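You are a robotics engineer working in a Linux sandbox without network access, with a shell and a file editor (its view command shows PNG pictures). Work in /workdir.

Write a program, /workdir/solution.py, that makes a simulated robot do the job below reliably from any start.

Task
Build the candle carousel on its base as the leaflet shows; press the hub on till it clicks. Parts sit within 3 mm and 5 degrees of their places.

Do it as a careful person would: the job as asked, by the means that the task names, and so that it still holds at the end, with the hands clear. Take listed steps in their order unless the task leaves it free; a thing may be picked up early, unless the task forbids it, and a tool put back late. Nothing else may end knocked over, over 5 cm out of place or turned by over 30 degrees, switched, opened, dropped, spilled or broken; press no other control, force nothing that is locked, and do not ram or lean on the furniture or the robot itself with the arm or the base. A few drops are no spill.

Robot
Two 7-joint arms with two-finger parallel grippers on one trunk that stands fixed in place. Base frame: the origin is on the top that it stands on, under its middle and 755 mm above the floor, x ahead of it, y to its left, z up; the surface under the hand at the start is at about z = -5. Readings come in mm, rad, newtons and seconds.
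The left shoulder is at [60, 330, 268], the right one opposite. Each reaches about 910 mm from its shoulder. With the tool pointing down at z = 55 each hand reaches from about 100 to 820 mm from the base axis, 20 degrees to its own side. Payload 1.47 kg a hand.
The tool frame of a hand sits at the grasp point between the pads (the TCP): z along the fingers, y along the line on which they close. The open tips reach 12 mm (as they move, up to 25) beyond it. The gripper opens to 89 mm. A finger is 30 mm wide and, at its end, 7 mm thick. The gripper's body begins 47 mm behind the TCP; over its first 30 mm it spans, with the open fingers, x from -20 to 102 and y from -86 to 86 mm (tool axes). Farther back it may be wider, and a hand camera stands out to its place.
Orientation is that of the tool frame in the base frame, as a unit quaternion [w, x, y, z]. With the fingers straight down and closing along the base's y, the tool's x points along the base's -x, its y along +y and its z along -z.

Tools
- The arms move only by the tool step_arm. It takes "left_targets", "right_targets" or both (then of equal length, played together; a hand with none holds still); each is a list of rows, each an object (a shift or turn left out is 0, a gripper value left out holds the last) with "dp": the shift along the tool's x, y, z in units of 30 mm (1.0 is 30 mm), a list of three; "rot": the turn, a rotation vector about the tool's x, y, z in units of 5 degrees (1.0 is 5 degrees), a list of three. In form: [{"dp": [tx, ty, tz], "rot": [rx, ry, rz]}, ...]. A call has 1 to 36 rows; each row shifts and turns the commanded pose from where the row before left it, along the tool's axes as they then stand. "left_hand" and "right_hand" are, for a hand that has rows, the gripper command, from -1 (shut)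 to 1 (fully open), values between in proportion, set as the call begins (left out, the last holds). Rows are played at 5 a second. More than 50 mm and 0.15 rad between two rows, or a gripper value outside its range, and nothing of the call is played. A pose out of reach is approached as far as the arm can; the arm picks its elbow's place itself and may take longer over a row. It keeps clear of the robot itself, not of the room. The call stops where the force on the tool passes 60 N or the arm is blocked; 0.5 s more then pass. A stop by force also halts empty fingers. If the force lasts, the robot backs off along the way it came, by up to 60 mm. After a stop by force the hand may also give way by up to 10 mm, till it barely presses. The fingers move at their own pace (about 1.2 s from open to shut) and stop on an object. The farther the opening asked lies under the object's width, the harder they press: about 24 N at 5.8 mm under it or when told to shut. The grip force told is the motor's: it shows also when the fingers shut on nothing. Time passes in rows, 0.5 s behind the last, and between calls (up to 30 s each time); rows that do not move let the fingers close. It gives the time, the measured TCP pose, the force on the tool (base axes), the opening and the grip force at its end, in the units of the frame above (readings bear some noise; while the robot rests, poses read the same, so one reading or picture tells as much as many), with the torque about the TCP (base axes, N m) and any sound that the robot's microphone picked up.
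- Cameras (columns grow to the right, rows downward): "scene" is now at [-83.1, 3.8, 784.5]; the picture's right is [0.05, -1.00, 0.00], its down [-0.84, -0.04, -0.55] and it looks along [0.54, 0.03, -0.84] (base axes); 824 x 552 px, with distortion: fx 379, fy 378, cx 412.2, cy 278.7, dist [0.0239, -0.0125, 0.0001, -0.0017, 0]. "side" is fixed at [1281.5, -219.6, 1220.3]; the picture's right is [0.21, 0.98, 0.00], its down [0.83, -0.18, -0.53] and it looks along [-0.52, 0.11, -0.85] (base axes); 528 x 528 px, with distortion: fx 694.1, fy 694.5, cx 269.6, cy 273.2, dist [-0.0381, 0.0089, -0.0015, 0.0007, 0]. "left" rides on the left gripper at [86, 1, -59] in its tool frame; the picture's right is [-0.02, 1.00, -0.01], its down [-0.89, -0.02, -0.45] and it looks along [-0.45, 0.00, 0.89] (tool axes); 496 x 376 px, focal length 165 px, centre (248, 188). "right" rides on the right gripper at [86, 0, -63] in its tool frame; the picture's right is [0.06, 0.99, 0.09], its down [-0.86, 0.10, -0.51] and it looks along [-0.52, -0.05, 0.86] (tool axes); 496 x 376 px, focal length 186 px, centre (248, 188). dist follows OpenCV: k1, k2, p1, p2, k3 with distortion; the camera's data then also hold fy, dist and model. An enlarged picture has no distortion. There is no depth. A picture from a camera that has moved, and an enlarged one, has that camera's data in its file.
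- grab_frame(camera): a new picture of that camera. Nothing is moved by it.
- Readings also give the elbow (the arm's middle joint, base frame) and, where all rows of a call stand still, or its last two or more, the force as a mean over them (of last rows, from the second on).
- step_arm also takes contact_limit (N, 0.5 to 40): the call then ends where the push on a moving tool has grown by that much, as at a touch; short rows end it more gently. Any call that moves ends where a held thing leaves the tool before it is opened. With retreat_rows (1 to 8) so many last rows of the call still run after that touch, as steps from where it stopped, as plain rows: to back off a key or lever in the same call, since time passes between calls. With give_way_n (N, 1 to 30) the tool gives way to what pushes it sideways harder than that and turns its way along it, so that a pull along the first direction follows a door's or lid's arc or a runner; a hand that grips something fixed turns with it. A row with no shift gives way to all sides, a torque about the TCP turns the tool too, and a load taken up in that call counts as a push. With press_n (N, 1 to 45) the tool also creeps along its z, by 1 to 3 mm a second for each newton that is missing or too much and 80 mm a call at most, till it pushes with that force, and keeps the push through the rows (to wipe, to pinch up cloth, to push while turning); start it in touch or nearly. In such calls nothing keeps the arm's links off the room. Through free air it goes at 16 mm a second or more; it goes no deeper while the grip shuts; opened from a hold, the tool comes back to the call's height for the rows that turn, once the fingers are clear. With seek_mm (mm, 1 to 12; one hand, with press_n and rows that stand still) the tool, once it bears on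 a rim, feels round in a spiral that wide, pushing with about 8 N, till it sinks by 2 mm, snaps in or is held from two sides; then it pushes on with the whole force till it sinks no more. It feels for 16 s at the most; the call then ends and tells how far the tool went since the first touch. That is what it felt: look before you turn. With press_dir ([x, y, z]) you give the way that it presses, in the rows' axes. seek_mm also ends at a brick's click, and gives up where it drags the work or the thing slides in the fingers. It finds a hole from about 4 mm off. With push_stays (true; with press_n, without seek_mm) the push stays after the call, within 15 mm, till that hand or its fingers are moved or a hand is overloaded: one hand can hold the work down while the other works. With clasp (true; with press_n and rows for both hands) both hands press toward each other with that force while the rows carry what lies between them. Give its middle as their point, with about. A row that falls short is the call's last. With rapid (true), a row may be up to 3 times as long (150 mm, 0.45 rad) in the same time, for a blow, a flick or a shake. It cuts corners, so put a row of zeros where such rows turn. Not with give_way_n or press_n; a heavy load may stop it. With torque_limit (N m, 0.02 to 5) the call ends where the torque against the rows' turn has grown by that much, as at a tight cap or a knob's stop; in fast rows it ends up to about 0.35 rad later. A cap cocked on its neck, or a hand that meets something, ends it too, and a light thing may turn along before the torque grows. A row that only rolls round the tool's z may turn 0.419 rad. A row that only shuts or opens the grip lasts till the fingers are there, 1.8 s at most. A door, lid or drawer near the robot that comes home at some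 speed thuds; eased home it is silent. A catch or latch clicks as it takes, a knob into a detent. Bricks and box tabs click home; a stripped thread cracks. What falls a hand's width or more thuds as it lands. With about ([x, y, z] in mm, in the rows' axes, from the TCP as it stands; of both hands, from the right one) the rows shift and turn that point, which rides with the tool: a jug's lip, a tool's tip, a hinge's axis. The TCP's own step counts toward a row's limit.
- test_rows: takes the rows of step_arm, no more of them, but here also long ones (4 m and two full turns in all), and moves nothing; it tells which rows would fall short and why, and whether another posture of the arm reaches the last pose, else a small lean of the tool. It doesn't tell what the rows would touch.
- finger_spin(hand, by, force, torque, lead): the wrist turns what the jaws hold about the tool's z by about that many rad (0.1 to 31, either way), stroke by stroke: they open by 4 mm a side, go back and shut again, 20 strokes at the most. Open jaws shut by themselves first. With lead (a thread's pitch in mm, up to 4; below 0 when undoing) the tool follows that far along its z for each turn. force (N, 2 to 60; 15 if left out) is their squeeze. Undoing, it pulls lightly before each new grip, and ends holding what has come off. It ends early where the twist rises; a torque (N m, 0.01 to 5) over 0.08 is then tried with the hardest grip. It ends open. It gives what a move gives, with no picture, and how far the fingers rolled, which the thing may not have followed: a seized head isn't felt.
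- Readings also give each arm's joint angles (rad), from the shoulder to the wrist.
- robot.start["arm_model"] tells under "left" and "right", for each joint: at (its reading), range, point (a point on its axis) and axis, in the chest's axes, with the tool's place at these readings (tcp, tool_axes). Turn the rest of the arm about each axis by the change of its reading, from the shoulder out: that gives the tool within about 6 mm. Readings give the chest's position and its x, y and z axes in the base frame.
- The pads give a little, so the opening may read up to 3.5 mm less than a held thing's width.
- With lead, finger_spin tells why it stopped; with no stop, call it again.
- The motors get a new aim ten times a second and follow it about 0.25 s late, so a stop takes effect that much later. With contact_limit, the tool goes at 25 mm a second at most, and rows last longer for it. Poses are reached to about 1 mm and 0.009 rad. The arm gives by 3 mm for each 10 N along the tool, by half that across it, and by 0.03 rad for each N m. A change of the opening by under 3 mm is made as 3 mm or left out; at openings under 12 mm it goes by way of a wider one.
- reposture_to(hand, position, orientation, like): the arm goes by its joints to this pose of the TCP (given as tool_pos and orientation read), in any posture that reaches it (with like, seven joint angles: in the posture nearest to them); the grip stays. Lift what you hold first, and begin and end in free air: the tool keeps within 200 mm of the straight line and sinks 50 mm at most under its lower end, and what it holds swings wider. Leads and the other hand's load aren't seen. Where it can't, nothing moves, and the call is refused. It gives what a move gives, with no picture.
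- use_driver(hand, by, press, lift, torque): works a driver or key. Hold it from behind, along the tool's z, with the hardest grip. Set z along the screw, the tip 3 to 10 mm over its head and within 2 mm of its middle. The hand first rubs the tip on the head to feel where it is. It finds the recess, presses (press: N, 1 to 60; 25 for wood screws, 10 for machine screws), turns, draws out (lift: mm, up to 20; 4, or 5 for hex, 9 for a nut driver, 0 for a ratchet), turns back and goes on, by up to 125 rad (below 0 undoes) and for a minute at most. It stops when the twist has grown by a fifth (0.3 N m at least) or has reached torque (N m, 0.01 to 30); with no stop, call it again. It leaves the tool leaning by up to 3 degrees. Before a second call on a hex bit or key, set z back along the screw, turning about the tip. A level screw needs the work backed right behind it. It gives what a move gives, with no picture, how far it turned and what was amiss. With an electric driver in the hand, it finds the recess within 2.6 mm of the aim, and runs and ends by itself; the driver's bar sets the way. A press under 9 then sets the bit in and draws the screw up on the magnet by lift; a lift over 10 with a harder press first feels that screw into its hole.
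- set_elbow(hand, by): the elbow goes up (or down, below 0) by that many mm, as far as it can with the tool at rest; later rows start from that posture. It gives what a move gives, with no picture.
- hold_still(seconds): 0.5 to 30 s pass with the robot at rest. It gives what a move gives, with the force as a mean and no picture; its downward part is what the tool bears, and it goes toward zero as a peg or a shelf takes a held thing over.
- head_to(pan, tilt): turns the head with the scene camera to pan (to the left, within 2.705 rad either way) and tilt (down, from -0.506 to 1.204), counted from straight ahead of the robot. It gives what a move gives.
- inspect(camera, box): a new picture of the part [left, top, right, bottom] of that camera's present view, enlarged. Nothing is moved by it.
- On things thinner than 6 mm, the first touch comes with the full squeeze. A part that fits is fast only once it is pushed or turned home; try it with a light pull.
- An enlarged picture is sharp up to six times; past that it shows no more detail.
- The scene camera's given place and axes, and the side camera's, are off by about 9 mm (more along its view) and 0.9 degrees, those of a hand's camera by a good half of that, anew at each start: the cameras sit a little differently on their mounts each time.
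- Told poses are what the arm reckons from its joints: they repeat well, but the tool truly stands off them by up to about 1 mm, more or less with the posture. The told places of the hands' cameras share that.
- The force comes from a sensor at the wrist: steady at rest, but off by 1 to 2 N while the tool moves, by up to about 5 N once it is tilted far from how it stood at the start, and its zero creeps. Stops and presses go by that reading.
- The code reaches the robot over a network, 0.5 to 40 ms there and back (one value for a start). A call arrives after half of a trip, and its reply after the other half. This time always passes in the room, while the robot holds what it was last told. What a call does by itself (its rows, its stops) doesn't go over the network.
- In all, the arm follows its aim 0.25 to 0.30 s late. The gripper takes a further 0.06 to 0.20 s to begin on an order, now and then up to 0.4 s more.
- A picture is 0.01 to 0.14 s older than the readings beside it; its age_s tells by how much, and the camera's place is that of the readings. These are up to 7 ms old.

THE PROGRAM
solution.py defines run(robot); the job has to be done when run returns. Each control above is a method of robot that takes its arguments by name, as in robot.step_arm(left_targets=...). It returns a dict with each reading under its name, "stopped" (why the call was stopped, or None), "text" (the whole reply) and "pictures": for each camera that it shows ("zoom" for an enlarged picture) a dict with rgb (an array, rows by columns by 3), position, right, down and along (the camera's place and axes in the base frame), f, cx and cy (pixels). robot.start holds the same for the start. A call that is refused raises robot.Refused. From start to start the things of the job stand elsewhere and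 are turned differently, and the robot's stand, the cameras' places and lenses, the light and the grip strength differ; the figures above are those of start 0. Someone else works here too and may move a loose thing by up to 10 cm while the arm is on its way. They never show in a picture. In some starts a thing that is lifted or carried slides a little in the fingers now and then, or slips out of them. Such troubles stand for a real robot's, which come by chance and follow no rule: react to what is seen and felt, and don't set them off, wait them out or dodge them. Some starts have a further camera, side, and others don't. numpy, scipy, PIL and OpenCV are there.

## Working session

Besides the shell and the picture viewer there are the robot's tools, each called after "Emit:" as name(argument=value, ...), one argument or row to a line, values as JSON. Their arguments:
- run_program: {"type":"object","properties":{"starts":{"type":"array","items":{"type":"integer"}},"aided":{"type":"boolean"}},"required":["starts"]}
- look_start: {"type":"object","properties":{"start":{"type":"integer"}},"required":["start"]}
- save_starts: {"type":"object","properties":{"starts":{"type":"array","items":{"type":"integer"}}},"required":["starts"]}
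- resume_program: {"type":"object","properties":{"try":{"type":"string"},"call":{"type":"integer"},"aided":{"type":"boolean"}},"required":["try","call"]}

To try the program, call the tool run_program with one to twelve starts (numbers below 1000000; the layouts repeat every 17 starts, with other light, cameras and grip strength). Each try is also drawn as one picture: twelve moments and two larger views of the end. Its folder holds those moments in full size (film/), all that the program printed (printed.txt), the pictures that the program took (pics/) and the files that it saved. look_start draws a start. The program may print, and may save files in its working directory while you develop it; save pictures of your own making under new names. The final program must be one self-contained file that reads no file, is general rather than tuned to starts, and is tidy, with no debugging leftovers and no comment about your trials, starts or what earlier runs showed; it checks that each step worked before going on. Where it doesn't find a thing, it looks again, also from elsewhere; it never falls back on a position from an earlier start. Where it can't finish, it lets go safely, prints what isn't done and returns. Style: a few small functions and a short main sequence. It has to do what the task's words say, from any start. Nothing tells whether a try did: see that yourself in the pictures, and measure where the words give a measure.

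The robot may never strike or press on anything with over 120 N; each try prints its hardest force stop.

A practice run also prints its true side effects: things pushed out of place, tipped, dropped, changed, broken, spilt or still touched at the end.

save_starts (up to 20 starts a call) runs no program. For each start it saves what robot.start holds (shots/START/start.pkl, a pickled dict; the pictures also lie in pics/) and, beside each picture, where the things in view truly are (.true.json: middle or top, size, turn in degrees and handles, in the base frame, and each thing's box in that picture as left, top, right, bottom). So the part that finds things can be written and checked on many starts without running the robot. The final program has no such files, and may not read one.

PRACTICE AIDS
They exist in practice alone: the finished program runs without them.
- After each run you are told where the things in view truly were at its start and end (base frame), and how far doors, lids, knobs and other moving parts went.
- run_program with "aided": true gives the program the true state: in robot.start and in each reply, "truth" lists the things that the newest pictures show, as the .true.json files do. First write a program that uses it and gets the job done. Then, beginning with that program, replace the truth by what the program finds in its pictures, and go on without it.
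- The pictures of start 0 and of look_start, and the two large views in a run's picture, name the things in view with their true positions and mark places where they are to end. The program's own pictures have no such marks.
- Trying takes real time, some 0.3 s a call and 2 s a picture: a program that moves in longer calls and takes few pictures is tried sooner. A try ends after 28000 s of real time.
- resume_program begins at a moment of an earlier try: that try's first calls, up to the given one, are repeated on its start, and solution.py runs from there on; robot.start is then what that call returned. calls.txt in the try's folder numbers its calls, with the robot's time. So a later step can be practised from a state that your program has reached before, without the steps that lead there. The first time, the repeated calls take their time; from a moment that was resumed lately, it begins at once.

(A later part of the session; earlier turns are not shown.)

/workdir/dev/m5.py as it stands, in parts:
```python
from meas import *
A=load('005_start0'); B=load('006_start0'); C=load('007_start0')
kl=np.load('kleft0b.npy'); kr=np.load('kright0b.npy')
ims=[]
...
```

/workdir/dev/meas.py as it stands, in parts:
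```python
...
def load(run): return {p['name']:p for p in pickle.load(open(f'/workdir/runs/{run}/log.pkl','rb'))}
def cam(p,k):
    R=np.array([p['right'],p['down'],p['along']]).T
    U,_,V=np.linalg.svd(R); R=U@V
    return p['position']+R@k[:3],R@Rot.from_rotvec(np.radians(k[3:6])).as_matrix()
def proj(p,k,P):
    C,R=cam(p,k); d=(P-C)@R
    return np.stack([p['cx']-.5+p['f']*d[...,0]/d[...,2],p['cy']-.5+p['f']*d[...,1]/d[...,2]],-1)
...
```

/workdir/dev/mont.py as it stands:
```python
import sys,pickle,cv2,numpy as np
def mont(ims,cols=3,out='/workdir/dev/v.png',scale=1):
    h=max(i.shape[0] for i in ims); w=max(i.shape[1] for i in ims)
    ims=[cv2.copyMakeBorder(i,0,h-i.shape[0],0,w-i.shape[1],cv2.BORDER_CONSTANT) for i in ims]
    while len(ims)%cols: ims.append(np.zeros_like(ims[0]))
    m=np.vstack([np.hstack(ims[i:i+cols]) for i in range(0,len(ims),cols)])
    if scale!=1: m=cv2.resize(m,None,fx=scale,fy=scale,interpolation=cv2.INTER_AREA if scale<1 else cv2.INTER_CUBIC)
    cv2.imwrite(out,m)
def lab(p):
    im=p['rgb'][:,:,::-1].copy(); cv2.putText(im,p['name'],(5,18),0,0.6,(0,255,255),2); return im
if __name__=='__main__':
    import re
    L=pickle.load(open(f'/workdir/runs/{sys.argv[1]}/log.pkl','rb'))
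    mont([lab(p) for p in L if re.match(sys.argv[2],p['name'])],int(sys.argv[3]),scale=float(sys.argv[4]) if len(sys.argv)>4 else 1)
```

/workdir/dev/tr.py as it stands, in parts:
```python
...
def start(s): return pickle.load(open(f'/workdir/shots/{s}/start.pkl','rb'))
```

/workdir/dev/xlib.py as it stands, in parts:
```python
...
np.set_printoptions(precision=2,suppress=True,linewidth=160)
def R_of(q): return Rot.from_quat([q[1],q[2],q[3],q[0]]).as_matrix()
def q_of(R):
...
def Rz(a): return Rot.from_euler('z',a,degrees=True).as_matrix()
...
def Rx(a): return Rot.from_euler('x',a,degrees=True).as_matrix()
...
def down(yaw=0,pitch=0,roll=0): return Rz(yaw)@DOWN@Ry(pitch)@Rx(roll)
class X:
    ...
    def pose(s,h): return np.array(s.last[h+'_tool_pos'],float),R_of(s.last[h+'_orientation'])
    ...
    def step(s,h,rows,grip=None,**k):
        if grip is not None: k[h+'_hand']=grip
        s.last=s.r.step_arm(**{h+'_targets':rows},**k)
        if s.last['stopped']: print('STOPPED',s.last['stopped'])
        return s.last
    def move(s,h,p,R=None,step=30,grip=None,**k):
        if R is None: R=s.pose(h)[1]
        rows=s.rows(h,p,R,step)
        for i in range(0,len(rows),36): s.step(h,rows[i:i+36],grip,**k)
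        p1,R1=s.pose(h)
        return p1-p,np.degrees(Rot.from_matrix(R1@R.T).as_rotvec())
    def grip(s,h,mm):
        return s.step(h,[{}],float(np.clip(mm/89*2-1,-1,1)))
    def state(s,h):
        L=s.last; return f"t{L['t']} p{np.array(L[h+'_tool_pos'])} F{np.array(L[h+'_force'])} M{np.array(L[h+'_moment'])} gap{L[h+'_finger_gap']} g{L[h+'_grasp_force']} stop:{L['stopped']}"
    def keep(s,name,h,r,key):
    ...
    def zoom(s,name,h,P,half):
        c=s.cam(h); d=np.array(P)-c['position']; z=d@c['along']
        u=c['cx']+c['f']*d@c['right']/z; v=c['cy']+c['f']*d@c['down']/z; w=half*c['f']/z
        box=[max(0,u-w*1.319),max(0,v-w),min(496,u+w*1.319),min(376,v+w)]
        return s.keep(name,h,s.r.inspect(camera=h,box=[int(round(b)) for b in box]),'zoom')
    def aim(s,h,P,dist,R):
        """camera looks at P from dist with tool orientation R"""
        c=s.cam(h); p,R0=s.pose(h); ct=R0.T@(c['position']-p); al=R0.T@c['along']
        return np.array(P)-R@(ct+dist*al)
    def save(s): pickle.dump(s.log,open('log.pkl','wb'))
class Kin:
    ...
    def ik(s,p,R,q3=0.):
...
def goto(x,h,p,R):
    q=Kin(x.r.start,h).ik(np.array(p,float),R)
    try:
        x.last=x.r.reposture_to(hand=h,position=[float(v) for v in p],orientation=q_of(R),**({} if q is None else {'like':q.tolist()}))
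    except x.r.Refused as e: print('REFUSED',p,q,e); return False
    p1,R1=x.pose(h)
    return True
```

View /workdir/dev/v.png

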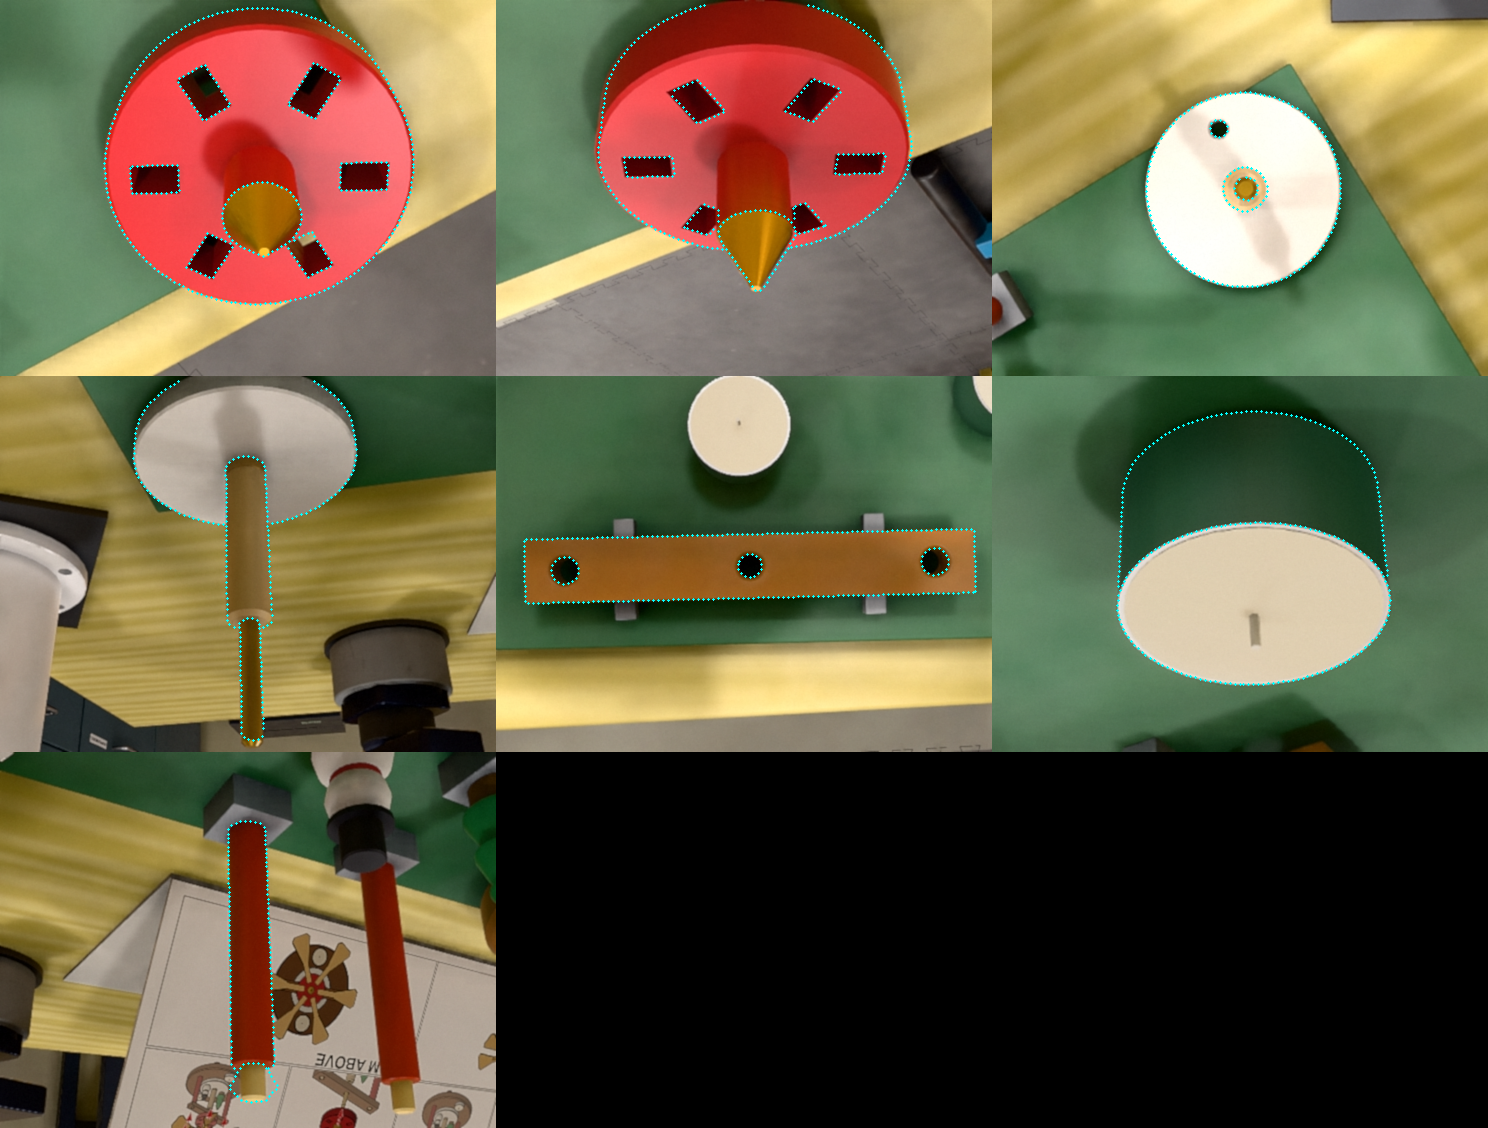

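```bash
cd /workdir/dev
cat >> xlib.py <<'E'
def sound(x):
    return [l for l in x.last['text'].split('\n') if not any(l.startswith(k) for k in('t:','left_','right_','chest','head','left joints','right joints'))]
def exact(x,h,p,R,n=3):
    """closed loop on the measured pose"""
    x.move(h,p,R); 
    for i in range(n):
        x.step(h,[{}]); p1,R1=x.pose(h)
        if np.abs(p1-p).max()<.25: break
        x.move(h,p,R)
def pick(x,h,p,R,width,gap=None,up=70):
    p=np.array(p,float)
    goto(x,h,p+[0,0,up+60],R); x.grip(h,gap or width+22); x.move(h,p+[0,0,10],R); exact(x,h,p,R,1)
    x.step(h,[{}],-1); print('grasp',x.state(h))
    x.move(h,p+[0,0,20],R,step=5); print('lift',x.state(h),sound(x)); x.move(h,p+[0,0,up+60],R)
def display(x,name,zrel,half):
    R=down(0); P=np.array([520,30,250.])
    goto(x,'left',P,R); x.last=x.r.hold_still(seconds=.5); C=P+[0,0,zrel]
    x.zoom(name+'own','left',C,half*.8)
    Rr=down(90,-63); goto(x,'right',x.aim('right',C,260,Rr),Rr); x.last=x.r.hold_still(seconds=.5)
    for k,R in (('a',down(0)),('b',down(90)),('c',down(0,0,0)@Rx(0))):
        if k=='c': R=Rx(-50)@down(0)
        x.move('left',C+R@[0,0,zrel],R); x.last=x.r.hold_still(seconds=.5)
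        p=x.zoom(name+k,'right',C,half); p['other']=x.pose('left'); p['ogap']=x.last['left_finger_gap']
    x.move('left',P,down(0)); goto(x,'right',[400,-450,330],down(-20))
def insert(x,h,p,R,start=22,press=12):
    p=np.array(p,float)
    goto(x,h,p+[0,0,start+60],R); exact(x,h,p+[0,0,start],R)
    print('above',x.state(h))
    x.move(h,p-[0,0,3],R,step=3,contact_limit=5); print('touch',x.state(h),x.pose(h)[0]-p,sound(x))
    x.step(h,[{}]*5,press_n=press,press_dir=list(R.T@[0,0,-1.])); print('press',x.state(h),x.pose(h)[0]-p,sound(x))
def release(x,h,gap):
    x.grip(h,gap); print('open',x.state(h),sound(x)); p,R=x.pose(h); x.move(h,p-70*R[:,2],R); x.move(h,x.pose(h)[0]+[0,0,60],R)
def truth(x,*names):
    r=x.r.grab_frame(camera='side')
    for t in r.get('truth',[]):
        if any(n in t['name'] for n in names): print('   T',t['name'],t['centre'],t['yaw'],t['tilt'],t['foot_top_z'])
E
cat > e4.py <<'E'
def run(robot):
    x=X(robot); h='left'; B=np.array([455.2,-77.5,37.3]); 
    goto(x,'right',[400,-450,330],down(-20))
    R=down(121); pick(x,h,[232.4,214.2,7.3+98],R,18,up=90)
    display(x,'turn',-45,75)
    # hole at -159 deg -> turn it to the post line (121 deg): yaw change -80
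    insert(x,h,B+[0,0,3+98],down(41)); release(x,h,40); truth(x,'turn','base')
    x.save()
    u=np.array([np.cos(np.radians(121.)),np.sin(np.radians(121.)),0])
    R=down(-59,-25); G=R@[0,0,-15.]
    pick(x,h,np.array([351.5,118,12+26])+down(200,-25)@[0,0,-15.],down(200,-25),27)
    display(x,'snow',-25,50)
    x.save()
E
cat xlib.py e4.py > ../solution.py
```

```text
(no output)
```

Emit:
run_program(
  starts=[0],
  aided=true,
)

```text
start 0: the program ran to its end; ended at 102 s after 64 calls; force stops 0; side effects: car snowman is still touched; picture: runs/008_start0/film.png
truly, at the start (base frame, mm): carousel base middle [454.0, -78.0, 31.0], turned -59.0 degrees; carousel turntable middle [232.0, 214.0, 75.0], turned -160.0 degrees; carousel fir middle [386.0, 57.0, 48.0], turned 120.0 degrees; carousel snowman middle [351.0, 118.0, 43.0], turned 120.0 degrees; tealight middle [442.0, 150.0, 18.0], turned -94.0 degrees; carousel post middle [325.0, 22.0, 73.0], turned 120.0 degrees; tealight middle [374.0, 235.0, 18.0], turned 17.0 degrees; carousel post middle [290.0, 83.0, 73.0], turned 120.0 degrees; carousel beam middle [486.0, 179.0, 20.0], turned -60.0 degrees; carousel vane middle [683.0, -195.0, 25.0], turned -60.0 degrees; carousel vane middle [605.0, -240.0, 25.0], turned -60.0 degrees; carousel vane middle [495.0, -276.0, 13.0], turned -15.0 degrees; carousel vane middle [780.0, -277.0, 15.0], turned 148.0 degrees; carousel vane middle [678.0, -365.0, 25.0], turned -60.0 degrees; carousel vane middle [600.0, -411.0, 25.0], turned -60.0 degrees; vane hub middle [400.0, 341.0, 32.0], turned -91.0 degrees
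truly, at the end (base frame, mm): carousel base middle [454.0, -78.0, 31.0], turned -59.0 degrees; carousel turntable middle [454.0, -78.0, 107.0], turned 119.0 degrees; carousel fir middle [386.0, 57.0, 48.0], turned 120.0 degrees; carousel snowman middle [523.0, 28.0, 239.0], turned -80.0 degrees; tealight middle [442.0, 150.0, 18.0], turned -94.0 degrees; carousel post middle [325.0, 22.0, 73.0], turned 120.0 degrees; tealight middle [374.0, 235.0, 18.0], turned 17.0 degrees; carousel post middle [290.0, 83.0, 73.0], turned 120.0 degrees; carousel beam middle [486.0, 179.0, 20.0], turned -60.0 degrees; carousel vane middle [683.0, -195.0, 25.0], turned -60.0 degrees; carousel vane middle [605.0, -240.0, 25.0], turned -60.0 degrees; carousel vane middle [495.0, -276.0, 13.0], turned -15.0 degrees; carousel vane middle [780.0, -277.0, 15.0], turned 148.0 degrees; carousel vane middle [678.0, -365.0, 25.0], turned -60.0 degrees; carousel vane middle [600.0, -411.0, 25.0], turned -60.0 degrees; vane hub middle [400.0, 341.0, 32.0], turned -91.0 degrees
grasp t11.8 p[232.4 214.  105.3] F[0.4 0.  0.1] M[-0.02  0.06  0.  ] gap17.7 g23.9 stop:None
lift t13.4 p[232.8 214.4 124.6] F[ 0.1  0.5 -1.1] M[-0.07  0.02  0.  ] gap17.7 g24.0 stop:None []
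above t51.7 p[455.4 -77.5 160.1] F[ 0.2 -0.2 -1.2] M[0.04 0.03 0.  ] gap17.7 g24.2 stop:None
touch t54.0 p[455.5 -77.6 137.3] F[-1.   0.8  2.7] M[0.1  0.05 0.  ] gap17.7 g23.8 stop:None [ 0.3 -0.1 -1. ] []
press t55.5 p[455.7 -78.3 137.2] F[-3.6  3.9 11.2] M[0.2  0.22 0.03] gap17.7 g24.2 stop:None [ 0.5 -0.8 -1.1] []
open t57.5 p[455.6 -78.1 137.1] F[ 0.3 -0.1 -0.2] M[0.02 0.04 0.01] gap39.6 g0.0 stop:None []
   T carousel base [454.0, -78.0, 31.0] -59.0 0 [7.0, 55.0]
   T carousel turntable [454.0, -78.0, 107.0] 119.0 0 [39.0, 175.0]
grasp t69.1 p[357.3 121.1  52.4] F[0.5 1.  2.4] M[0.04 0.07 0.  ] gap26.1 g24.0 stop:None
lift t70.5 p[356.6 119.5  70.1] F[ 0.2  0.3 -0.3] M[-0.02  0.04  0.  ] gap26.1 g24.0 stop:None []
```

```bash
cd /workdir/dev; python3 mont.py 008_start0 'turn|snow' 4 0.8
```

```text
(no output)
```

View /workdir/dev/v.png

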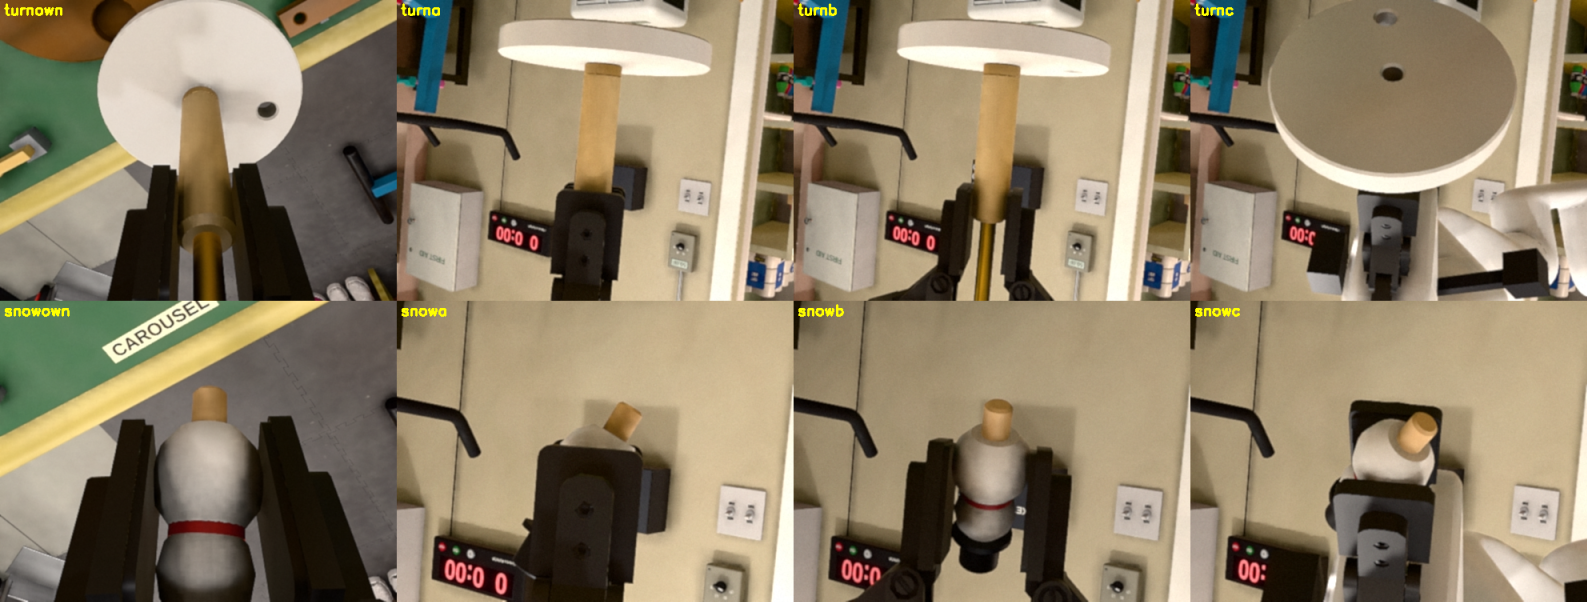

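```bash
cd /workdir/dev; cat > e5.py <<'E'
def run(robot):
    x=X(robot); h='left'; B=np.array([455.2,-77.5,37.3]); 
    goto(x,'right',[400,-450,330],down(-20))
    R=down(121); pick(x,h,[232.4,214.2,7.3+98],R,18,up=90)
    insert(x,h,B+[0,0,2+98],down(41)); release(x,h,40); truth(x,'turn')
    R=down(120,15); goto(x,h,x.aim(h,B+[0,0,15],270,R),R); x.last=robot.hold_still(seconds=.5); x.zoom('tt',h,B+[0,0,15],60)
    u=np.array([np.cos(np.radians(119.)),np.sin(np.radians(119.)),0])
    R=down(200,-25); off=np.array([0,0,29])+R@[0,0,-15.]
    pick(x,h,np.array([351.5,118,12])+off,R,27)
    R2=down(-61,-25); off2=Rz(-261)@off
    try: insert(x,h,B+[0,0,2+13-11]+33.8*u+off2,R2,start=16); release(x,h,40); truth(x,'turn','snow')
    except robot.Refused as e: print(e)
    R=down(120,0); off=np.array([0,0,30])+R@[0,0,-15.]
    pick(x,h,np.array([386.5,57,12])+off,R,28)
    display(x,'fir',-25,50)
    x.save()
E
cat xlib.py e5.py > ../solution.py
cat > m6.py <<'E'
from meas import *
B=load('006_start0'); D=load('008_start0'); C=load('007_start0')
kl=np.load('kleft0b.npy'); kr=np.load('kright0b.npy')
import sys
def big(p,sc,box): 
    x0,y0,x1,y1=box; return cv2.resize(p['rgb'][y0:y1,x0:x1,::-1],None,fx=sc,fy=sc,interpolation=cv2.INTER_CUBIC)
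def axisview(p,k,o,a,r=20,h=80,s=9):
    Cc,_=cam(p,k); a=np.array(a,float); w=np.cross(a,o-Cc); w/=np.linalg.norm(w)
    U,Z=np.meshgrid(np.arange(-r,r,1/s),np.arange(h-4,-4,-1/s)); uv=proj(p,k,o+U[...,None]*w+Z[...,None]*a).astype(np.float32)
    im=cv2.remap(p['rgb'][:,:,::-1],uv[...,0],uv[...,1],cv2.INTER_CUBIC); im=(255*(im/255.)**.7).astype(np.uint8)
    for z in range(0,h-4,5):
        y=int((h-4-z)*s); cv2.line(im,(0,y),(12,y),(0,255,255),1); cv2.putText(im,str(z),(14,y+4),0,.4,(0,255,255)); 
        for q in range(-15,16,5): cv2.circle(im,(int((q+r)*s),y),1,(255,255,0),-1)
    return im
mont([axisview(B['snow0'],kl,np.array([351.3,118,12]),[0,0,1]),axisview(B['fir0'],kl,np.array([386.3,57,12]),[0,0,1]),big(D['snowb'],2,(150,90,340,376)),big(D['snowown'],2,(160,90,360,376))],4)
E
python3 m6.py
```

```text
(no output)
```

View /workdir/dev/v.png

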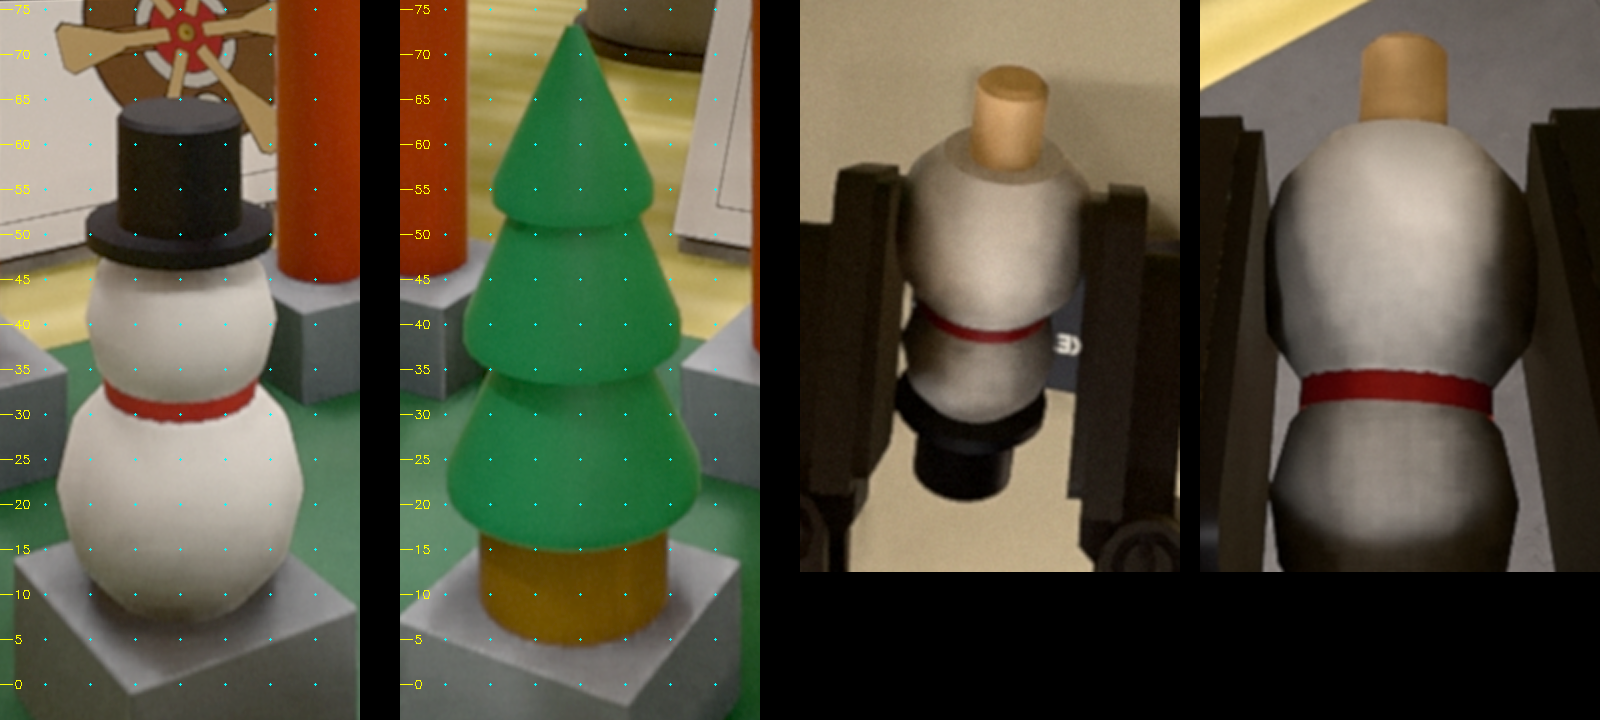

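Emit:
run_program(
  starts=[0],
  aided=true,
)

```text
start 0: the program ran to its end; ended at 104 s after 73 calls; force stops 0; side effects: car fir is still touched; picture: runs/009_start0/film.png
truly, at the start (base frame, mm): carousel base middle [454.0, -78.0, 31.0], turned -59.0 degrees; carousel turntable middle [232.0, 214.0, 75.0], turned -160.0 degrees; carousel fir middle [386.0, 57.0, 48.0], turned 120.0 degrees; carousel snowman middle [351.0, 118.0, 43.0], turned 120.0 degrees; tealight middle [442.0, 150.0, 18.0], turned -94.0 degrees; carousel post middle [325.0, 22.0, 73.0], turned 120.0 degrees; tealight middle [374.0, 235.0, 18.0], turned 17.0 degrees; carousel post middle [290.0, 83.0, 73.0], turned 120.0 degrees; carousel beam middle [486.0, 179.0, 20.0], turned -60.0 degrees; carousel vane middle [683.0, -195.0, 25.0], turned -60.0 degrees; carousel vane middle [605.0, -240.0, 25.0], turned -60.0 degrees; carousel vane middle [495.0, -276.0, 13.0], turned -15.0 degrees; carousel vane middle [780.0, -277.0, 15.0], turned 148.0 degrees; carousel vane middle [678.0, -365.0, 25.0], turned -60.0 degrees; carousel vane middle [600.0, -411.0, 25.0], turned -60.0 degrees; vane hub middle [400.0, 341.0, 32.0], turned -91.0 degrees
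truly, at the end (base frame, mm): carousel base middle [454.0, -78.0, 31.0], turned -59.0 degrees; carousel turntable middle [455.0, -78.0, 107.0], turned 120.0 degrees; carousel fir middle [520.0, 30.0, 242.0], turned 0.0 degrees; carousel snowman middle [438.0, -49.0, 72.0], turned -138.0 degrees; tealight middle [442.0, 150.0, 18.0], turned -94.0 degrees; carousel post middle [325.0, 22.0, 73.0], turned 120.0 degrees; tealight middle [374.0, 235.0, 18.0], turned 17.0 degrees; carousel post middle [290.0, 83.0, 73.0], turned 120.0 degrees; carousel beam middle [486.0, 179.0, 20.0], turned -60.0 degrees; carousel vane middle [683.0, -195.0, 24.0], turned -60.0 degrees; carousel vane middle [605.0, -240.0, 24.0], turned -60.0 degrees; carousel vane middle [495.0, -276.0, 13.0], turned -15.0 degrees; carousel vane middle [780.0, -277.0, 15.0], turned 148.0 degrees; carousel vane middle [678.0, -365.0, 24.0], turned -60.0 degrees; carousel vane middle [600.0, -411.0, 24.0], turned -60.0 degrees; vane hub middle [400.0, 341.0, 32.0], turned -91.0 degrees
grasp t11.4 p[232.5 214.1 105.3] F[ 0.4 -0.2  0.2] M[0.03 0.07 0.  ] gap17.7 g23.8 stop:None
lift t13.0 p[232.1 214.  125.6] F[ 0.   0.  -0.9] M[0.01 0.01 0.  ] gap17.7 g24.0 stop:None []
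above t23.2 p[455.4 -77.6 159.3] F[ 0.1  0.2 -0.9] M[-0.03  0.01  0.01] gap17.7 g23.4 stop:None
STOPPED stopped in row 9 (left hand): the force on the tool changed by as much as was asked; the commanded pose now lies on the row's line, as far along as the tool got
touch t25.8 p[455.4 -77.6 137.4] F[-0.1  0.   0.3] M[0.03 0.01 0.01] gap17.7 g24.2 stop:stopped in row 9 (left hand): the force on the tool changed by as much as was asked; the commanded pose now lies on the row's line, as far along as the tool got [ 0.2 -0.1  0.1] ["stopped in row 9 (left hand): the force on the tool changed by as much as was asked; the commanded pose now lies on the row's line, as far along as the tool got"]
press t27.3 p[455.5 -78.  137.4] F[-3.6  2.8 11.1] M[0.16 0.16 0.02] gap17.7 g23.8 stop:None [ 0.3 -0.5  0.1] []
open t29.3 p[455.4 -77.7 137.3] F[ 0.2 -0.4  0. ] M[0.06 0.03 0.  ] gap39.6 g0.1 stop:None []
   T carousel turntable [455.0, -78.0, 107.0] 119.0 0 [39.0, 175.0]
grasp t42.4 p[358.2 119.2  54.7] F[-0.6  0.   0.1] M[-0.01 -0.01  0.  ] gap26.1 g23.9 stop:None
lift t43.8 p[357.4 120.7  74.6] F[0.1 0.4 0. ] M[-0.04  0.    0.01] gap26.1 g23.5 stop:None []
above t53.5 p[435.4 -42.4 100.2] F[ 0.2  0.  -0.6] M[-0.04  0.01 -0.01] gap26.1 g23.6 stop:None
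touch t55.5 p[435.9 -42.   82.4] F[-1.   1.7  2.3] M[-0.04  0.05 -0.03] gap26.1 g23.9 stop:None [ 0.16  0.39 -1.49] []
press t57.0 p[436.3 -42.9  82. ] F[-4.6  4.2 11.2] M[-0.06  0.03 -0.03] gap26.1 g24.1 stop:None [ 0.56 -0.51 -1.89] []
open t58.6 p[436.1 -42.7  82.1] F[ 0.4  0.  -0.3] M[-0.03  0.04 -0.01] gap39.6 g0.0 stop:None []
   T carousel turntable [455.0, -78.0, 107.0] 120.0 0 [39.0, 175.0]
   T carousel snowman [438.0, -49.0, 72.0] -138.0 0 [40.0, 103.0]
grasp t70.8 p[386.6  56.2  56.7] F[0.2 0.3 0. ] M[-0.05  0.03  0.01] gap27.9 g24.1 stop:None
lift t72.4 p[386.6  57.4  77.6] F[ 0.2  0.  -0.2] M[0.   0.02 0.01] gap27.9 g24.1 stop:None []
```

```bash
cd /workdir/dev; sed -n '36,50p' ../runs/009_start0/calls.txt | tr '\n' ';'
cat > e6.py <<'E'
def run(robot):
    x=X(robot); h='left'; B=np.array([455.2,-77.5,37.3]); 
    u=np.array([np.cos(np.radians(120.)),np.sin(np.radians(120.)),0])
    R=down(160,-25); off=np.array([0,0,31])+R@[0,0,-15.]
    pick(x,h,np.array([386.5,57,12])+off,R,28)
    R2=down(120,-25); off2=Rz(-40)@off; P=B+[0,0,3]-33.8*u+off2
    insert(x,h,P,R2,start=16)
    if x.pose(h)[0][2]>P[2]+4:
        x.step(h,[{}]*5,press_n=12,seek_mm=6,press_dir=list(R2.T@[0,0,-1.])); print('seek',x.state(h),x.pose(h)[0]-P,sound(x))
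    truth(x,'turn','snow','fir')
    release(x,h,40); truth(x,'turn','snow','fir')
E
cat xlib.py e6.py > ../solution.py
```

```text
36 49.1 s step_arm;37 49.8 s step_arm;38 50.6 s step_arm;39 51.3 s step_arm;40 52.1 s step_arm;41 52.8 s step_arm;42 53.5 s step_arm;43 55.5 s step_arm;44 57.0 s step_arm;45 58.6 s step_arm;46 59.9 s step_arm;47 60.8 s step_arm;48 60.8 s grab_frame;49 64.8 s reposture_to;50 65.7 s step_arm;
```

Emit:
resume_program(
  try="009_start0",
  call=48,
  aided=true,
)

```text
start 0: the program ran to its end; ended at 104 s after 25 calls; force stops 4, the hardest at 73 N; side effects: none; picture: runs/010_start0/film.png
truly, at the start (base frame, mm): carousel base middle [454.0, -78.0, 31.0], turned -59.0 degrees; carousel turntable middle [232.0, 214.0, 75.0], turned -160.0 degrees; carousel fir middle [386.0, 57.0, 48.0], turned 120.0 degrees; carousel snowman middle [351.0, 118.0, 43.0], turned 120.0 degrees; tealight middle [442.0, 150.0, 18.0], turned -94.0 degrees; carousel post middle [325.0, 22.0, 73.0], turned 120.0 degrees; tealight middle [374.0, 235.0, 18.0], turned 17.0 degrees; carousel post middle [290.0, 83.0, 73.0], turned 120.0 degrees; carousel beam middle [486.0, 179.0, 20.0], turned -60.0 degrees; carousel vane middle [683.0, -195.0, 25.0], turned -60.0 degrees; carousel vane middle [605.0, -240.0, 25.0], turned -60.0 degrees; carousel vane middle [495.0, -276.0, 13.0], turned -15.0 degrees; carousel vane middle [780.0, -277.0, 15.0], turned 148.0 degrees; carousel vane middle [678.0, -365.0, 25.0], turned -60.0 degrees; carousel vane middle [600.0, -411.0, 25.0], turned -60.0 degrees; vane hub middle [400.0, 341.0, 32.0], turned -91.0 degrees
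truly, at the end (base frame, mm): carousel base middle [470.0, -101.0, 31.0], turned -67.0 degrees; carousel turntable middle [484.0, -133.0, 107.0], turned 113.0 degrees; carousel fir middle [605.0, -173.0, 19.0], turned 79.0 degrees; carousel snowman middle [447.0, -70.0, 52.0], turned -139.0 degrees; tealight middle [442.0, 150.0, 18.0], turned -94.0 degrees; carousel post middle [325.0, 22.0, 73.0], turned 120.0 degrees; tealight middle [374.0, 234.0, 18.0], turned 17.0 degrees; carousel post middle [290.0, 83.0, 73.0], turned 120.0 degrees; carousel beam middle [486.0, 179.0, 20.0], turned -60.0 degrees; carousel vane middle [683.0, -195.0, 24.0], turned -60.0 degrees; carousel vane middle [605.0, -240.0, 24.0], turned -60.0 degrees; carousel vane middle [495.0, -276.0, 13.0], turned -15.0 degrees; carousel vane middle [780.0, -277.0, 15.0], turned 148.0 degrees; carousel vane middle [678.0, -365.0, 24.0], turned -60.0 degrees; carousel vane middle [600.0, -411.0, 24.0], turned -60.0 degrees; vane hub middle [400.0, 341.0, 32.0], turned -91.0 degrees
stop); the commanded pose is now the measured one
STOPPED stopped in row 2 (left hand): the force on the tool passed its limit at 63 N (the readings are from after the stop); the commanded pose is now the measured one
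STOPPED stopped in row 2 (left hand): the force on the tool passed its limit at 67 N (the readings are from after the stop); the commanded pose is now the measured one
STOPPED stopped in row 2 (left hand): the force on the tool passed its limit at 63 N (the readings are from after the stop); the commanded pose is now the measured one
above t80.8 p[ 487.1 -119.6  145.1] F[0.1 0.3 1.8] M[-0.06  0.01  0.  ] gap26.7 g23.7 stop:stopped in row 2 (left hand): the force on the tool passed its limit at 63 N (the readings are from after the stop); the commanded pose is now the measured one
STOPPED stopped in row 3 (left hand): the force on the tool changed by as much as was asked; the commanded pose now lies on the row's line, as far along as the tool got
touch t82.0 p[ 489.  -118.8  144.6] F[-0.4  0.3  1. ] M[-0.03 -0.02 -0.02] gap26.7 g24.0 stop:stopped in row 3 (left hand): the force on the tool changed by as much as was asked; the commanded pose now lies on the row's line, as far along as the tool got [13.73 -6.54 59.71] ['stops so far: 4, the hardest at 73 N', "stopped in row 3 (left hand): the force on the tool changed by as much as was asked; the commanded pose now lies on the row's line, as far along as the tool got"]
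press t83.5 p[ 490.1 -120.4  144.2] F[-1.6  2.8 11.6] M[-0.29  0.   -0.05] gap26.7 g23.9 stop:None [14.83 -8.14 59.31] ['stops so far: 4, the hardest at 73 N']
seek t100.3 p[ 491.2 -120.5  144.5] F[-0.8  2.6  7.5] M[-0.2  -0.01 -0.01] gap26.7 g23.7 stop:None [15.93 -8.24 59.61] ['left hand out of reach, approached as far as the arm can: row 5 (row 5: the arm is stretched; short by 0.0 mm and 0.0 rad)', 'the left tool went since the first touch: [1.2, -0.2, 0.2]', 'stops so far: 4, the hardest at 73 N']
   T carousel turntable [487.0, -143.0, 116.0] 113.0 15 [36.0, 195.0]
   T carousel fir [490.0, -119.0, 146.0] 74.0 17 [106.0, 187.0]
   T carousel snowman [471.0, -107.0, 90.0] -147.0 20 [54.0, 126.0]
open t102.3 p[ 491.2 -120.2  144.5] F[ 0.2  0.1 -0.1] M[-0.01  0.05  0.01] gap39.6 g0.0 stop:None ['stops so far: 4, the hardest at 73 N']
   T carousel turntable [484.0, -133.0, 107.0] 113.0 2 [37.0, 176.0]
   T carousel fir [605.0, -173.0, 19.0] 79.0 97 [-5.0, 43.0]
   T carousel snowman [447.0, -70.0, 52.0] -139.0 103 [28.0, 75.0]
```

```bash
cd /workdir/dev; head -8 ../runs/010_start0/printed.txt | cut -c1-250; cat ../runs/010_start0/calls.txt | tail -26 | tr '\n' ';'; ls ../runs/010_start0/film; python3 -c "
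from mont import *
import glob
f=sorted(glob.glob('../runs/010_start0/film/*.png')); a=[cv2.imread(x) for x in f]; print(a[0].shape); mont([a[i] for i in (3,4,5,6)],2,scale=.8)"
```

```text
grasp t70.2 p[392.9  54.8  56.2] F[ 0.3 -0.1  0.2] M[0.01 0.03 0.  ] gap27.6 g23.8 stop:None
lift t71.7 p[392.3  55.1  76.5] F[ 0.3  0.3 -0.4] M[-0.01  0.06  0.02] gap27.6 g24.0 stop:None []
REFUSED [ 475.27 -112.26  160.89] None it found no way there; nothing moved
STOPPED stopped in row 7 (left hand): the force on the tool passed its limit at 73 N (the readings are from after the stop); the commanded pose is now the measured one
STOPPED stopped in row 2 (left hand): the force on the tool passed its limit at 63 N (the readings are from after the stop); the commanded pose is now the measured one
STOPPED stopped in row 2 (left hand): the force on the tool passed its limit at 67 N (the readings are from after the stop); the commanded pose is now the measured one
STOPPED stopped in row 2 (left hand): the force on the tool passed its limit at 63 N (the readings are from after the stop); the commanded pose is now the measured one
above t80.8 p[ 487.1 -119.6  145.1] F[0.1 0.3 1.8] M[-0.06  0.01  0.  ] gap26.7 g23.7 stop:stopped in row 2 (left hand): the force on the tool passed its limit at 63 N (the readings are from after the stop); the commanded pose is now the measured one
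47 60.8 s step_arm;48 60.8 s grab_frame;49 64.2 s reposture_to;50 65.1 s step_arm;51 66.6 s step_arm;52 67.4 s step_arm;53 68.1 s step_arm;54 68.8 s step_arm;55 70.2 s step_arm;56 71.7 s step_arm;57 73.1 s step_arm;58 75.1 s step_arm;59 75.8 s step_arm;60 76.9 s step_arm;61 77.7 s step_arm;62 78.8 s step_arm;63 79.6 s step_arm;64 80.8 s step_arm;65 82.0 s step_arm;66 83.5 s step_arm;67 100.3 s step_arm;68 100.3 s grab_frame;69 102.3 s step_arm;70 103.0 s step_arm;71 103.8 s step_arm;72 103.8 s grab_frame;00_0s.png
01_6s.png
02_18s.png
03_23s.png
04_35s.png
05_40s.png
06_51s.png
07_57s.png
08_70s.png
09_76s.png
10_100s.png
11_104s.png
(400, 640, 3)
```

View /workdir/dev/v.png

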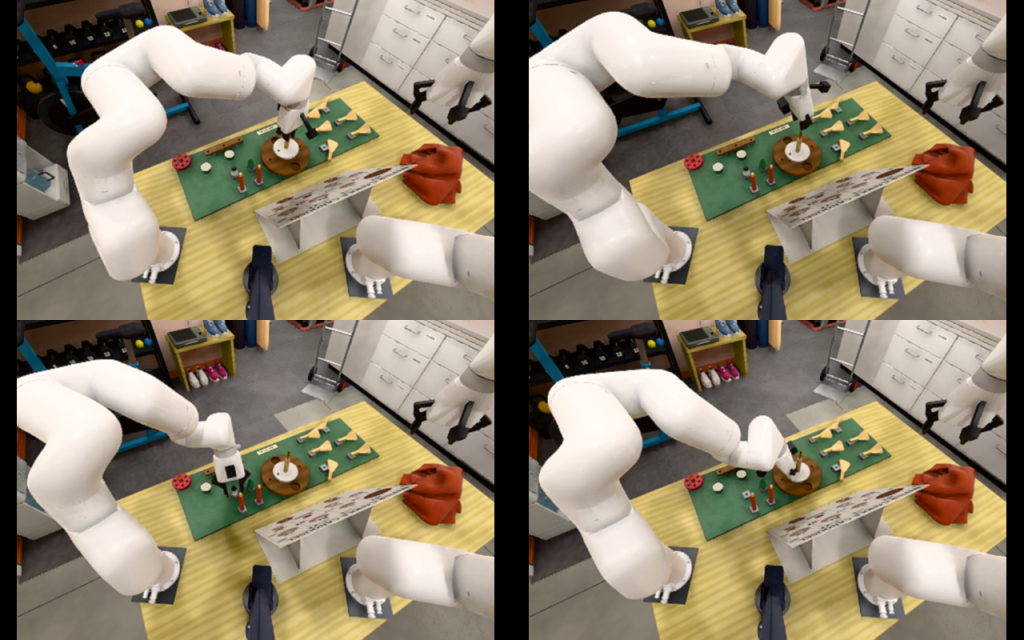

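```bash
cd /workdir/dev; sed -i "s/    except x.r.Refused as e: print('REFUSED',p,q,e); return False/    except x.r.Refused as e:\n        print('REFUSED',p,q,e)\n        if STRICT: raise SystemError('refused')\n        return False/; s/^def R_of/STRICT=True\ndef R_of/; s/print('STOPPED',s.last\['stopped'\])/print('STOPPED',s.last['stopped'][:70])/; s/ stop:{L\['stopped'\]}//" xlib.py
cat > e6.py <<'E'
def run(robot):
    robot.start.setdefault('arm_model',MODEL)
    x=X(robot); h='right'; B=np.array([454.55,-78.6,36.8]); 
    goto(x,'left',[380,420,330],down(30))
    u=np.array([np.cos(np.radians(120.)),np.sin(np.radians(120.)),0])
    R=down(120-360,-25); off=np.array([0,0,31])+R@[0,0,-15.]
    R=down(180,-25); off=np.array([0,0,31])+R@[0,0,-15.]
    R=down(-150,0); 
    R=down(120,-25); off=np.array([0,0,31])+R@[0,0,-15.]
    R=down(0,25); off=np.array([0,0,31])+R@[0,0,-15.]
    R=down(150,-25); off=np.array([0,0,31])+R@[0,0,-15.]
    pick(x,h,np.array([386.2,56.8,12])+off,R,28,up=120)
    R2=down(120,-25); off2=Rz(-30)@off; P=B+[0,0,3]-33.8*u+off2
    goto(x,h,P+[0,0,160],R2)
    insert(x,h,P,R2,start=16)
    if x.pose(h)[0][2]>P[2]+4:
        x.step(h,[{}]*5,press_n=12,seek_mm=6,press_dir=list(R2.T@[0,0,-1.])); print('seek',x.state(h),x.pose(h)[0]-P,sound(x))
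    truth(x,'turn','snow','fir')
    release(x,h,40); truth(x,'turn','snow','fir')
E
python3 -c "
from xlib import *;from tr import *
s=start(0); print('MODEL=',s['arm_model'],file=open('model.py','w'))
k=Kin(s,'right')
for y in (150,120,90,60,30,0): print(y,k.ik(np.array([392,55,56.]),down(y,-25)),k.ik(np.array([392,55,236.]),down(y,-25)))
print(k.ik(np.array([475,-112,240.]),down(120,-25)))
"; cat xlib.py model.py e6.py > ../solution.py
```

```text
150 [0.71 0.48 0.   1.93 0.51 0.95 0.88] [0.68 0.23 0.   1.75 0.42 1.34 1.07]
120 [0.74 0.37 0.   2.14 0.73 0.67 1.19] [0.69 0.07 0.   2.   0.5  1.05 1.49]
90 [0.83 0.3  0.   2.29 0.95 0.36 1.54] [ 0.76 -0.07  0.    2.2   0.47  0.75  2.03]
60 [0.96 0.29 0.   2.38 0.9  0.05 2.16] [ 0.84 -0.13  0.    2.32  0.17  0.53  2.8 ]
30 [ 0.79  0.29  0.    2.35 -1.    0.13 -1.91] [ 0.9  -0.12  0.    2.3  -0.29  0.57 -2.55]
0 [ 0.92  0.31  0.    2.26 -0.89  0.45 -1.43] [ 0.98 -0.03  0.    2.15 -0.49  0.83 -1.86]
[0.29 0.05 0.   1.97 0.45 1.25 1.16]
```

```bash
cd /workdir/dev; sed -i 's/R=down(150,-25); off/R=down(180,-25); off/; s/Rz(-30)@off/Rz(-60)@off/' e6.py; cat xlib.py model.py e6.py > ../solution.py
```

```text
(no output)
```

Emit:
resume_program(
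  try="009_start0",
  call=48,
  aided=true,
)

```text
start 0: the program ran to its end; ended at 100 s after 26 calls; force stops 0; side effects: none; picture: runs/011_start0/film.png
truly, at the start (base frame, mm): carousel base middle [454.0, -78.0, 31.0], turned -59.0 degrees; carousel turntable middle [232.0, 214.0, 75.0], turned -160.0 degrees; carousel fir middle [386.0, 57.0, 48.0], turned 120.0 degrees; carousel snowman middle [351.0, 118.0, 43.0], turned 120.0 degrees; tealight middle [442.0, 150.0, 18.0], turned -94.0 degrees; carousel post middle [325.0, 22.0, 73.0], turned 120.0 degrees; tealight middle [374.0, 235.0, 18.0], turned 17.0 degrees; carousel post middle [290.0, 83.0, 73.0], turned 120.0 degrees; carousel beam middle [486.0, 179.0, 20.0], turned -60.0 degrees; carousel vane middle [683.0, -195.0, 25.0], turned -60.0 degrees; carousel vane middle [605.0, -240.0, 25.0], turned -60.0 degrees; carousel vane middle [495.0, -276.0, 13.0], turned -15.0 degrees; carousel vane middle [780.0, -277.0, 15.0], turned 148.0 degrees; carousel vane middle [678.0, -365.0, 25.0], turned -60.0 degrees; carousel vane middle [600.0, -411.0, 25.0], turned -60.0 degrees; vane hub middle [400.0, 341.0, 32.0], turned -91.0 degrees
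truly, at the end (base frame, mm): carousel base middle [455.0, -78.0, 31.0], turned -59.0 degrees; carousel turntable middle [454.0, -78.0, 107.0], turned 120.0 degrees; carousel fir middle [472.0, -107.0, 77.0], turned 67.0 degrees; carousel snowman middle [437.0, -49.0, 72.0], turned -138.0 degrees; tealight middle [442.0, 150.0, 18.0], turned -94.0 degrees; carousel post middle [325.0, 22.0, 73.0], turned 120.0 degrees; tealight middle [374.0, 235.0, 18.0], turned 17.0 degrees; carousel post middle [290.0, 83.0, 73.0], turned 120.0 degrees; carousel beam middle [486.0, 179.0, 20.0], turned -60.0 degrees; carousel vane middle [683.0, -195.0, 24.0], turned -60.0 degrees; carousel vane middle [605.0, -240.0, 24.0], turned -60.0 degrees; carousel vane middle [495.0, -276.0, 13.0], turned -15.0 degrees; carousel vane middle [780.0, -277.0, 15.0], turned 148.0 degrees; carousel vane middle [678.0, -365.0, 24.0], turned -60.0 degrees; carousel vane middle [600.0, -411.0, 24.0], turned -60.0 degrees; vane hub middle [400.0, 341.0, 32.0], turned -91.0 degrees
grasp t79.2 p[392.3  57.4  57.1] F[-0.9  1.3  1.1] M[-0.14 -0.17  0.07] gap27.9 g24.2
lift t80.5 p[392.5  56.5  76.1] F[-0.6  1.2  0.6] M[-0.15 -0.12  0.07] gap27.9 g23.8 []
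above t92.0 p[ 474.2 -113.7  101.4] F[-0.1  1.   0.9] M[-0.18 -0.05  0.02] gap27.9 g23.8
STOPPED stopped in row 7 (right hand): the force on the tool changed by as muc
touch t94.1 p[ 475.2 -113.2   84.4] F[-0.4  0.3  2.1] M[-0.15 -0.09  0.  ] gap27.9 g23.7 [0.58 0.16 0.01] ["stopped in row 7 (right hand): the force on the tool changed by as much as was asked; the commanded pose now lies on the row's line, as far along as the tool got"]
press t95.7 p[ 475.8 -113.3   83.2] F[-3.4 -1.1 10.4] M[-0.12 -0.03  0.05] gap27.9 g23.7 [ 1.18  0.06 -1.19] []
   T carousel turntable [458.0, -80.0, 108.0] 119.0 3 [36.0, 180.0]
   T carousel fir [474.0, -108.0, 76.0] 63.0 5 [38.0, 114.0]
   T carousel snowman [439.0, -50.0, 75.0] -139.0 3 [42.0, 107.0]
open t97.2 p[ 475.7 -113.4   83.1] F[-0.4  0.9  1. ] M[-0.17 -0.09  0.  ] gap39.6 g0.1 []
   T carousel turntable [454.0, -78.0, 107.0] 120.0 0 [39.0, 175.0]
   T carousel fir [472.0, -107.0, 77.0] 67.0 0 [40.0, 113.0]
   T carousel snowman [437.0, -49.0, 72.0] -138.0 0 [40.0, 103.0]
```

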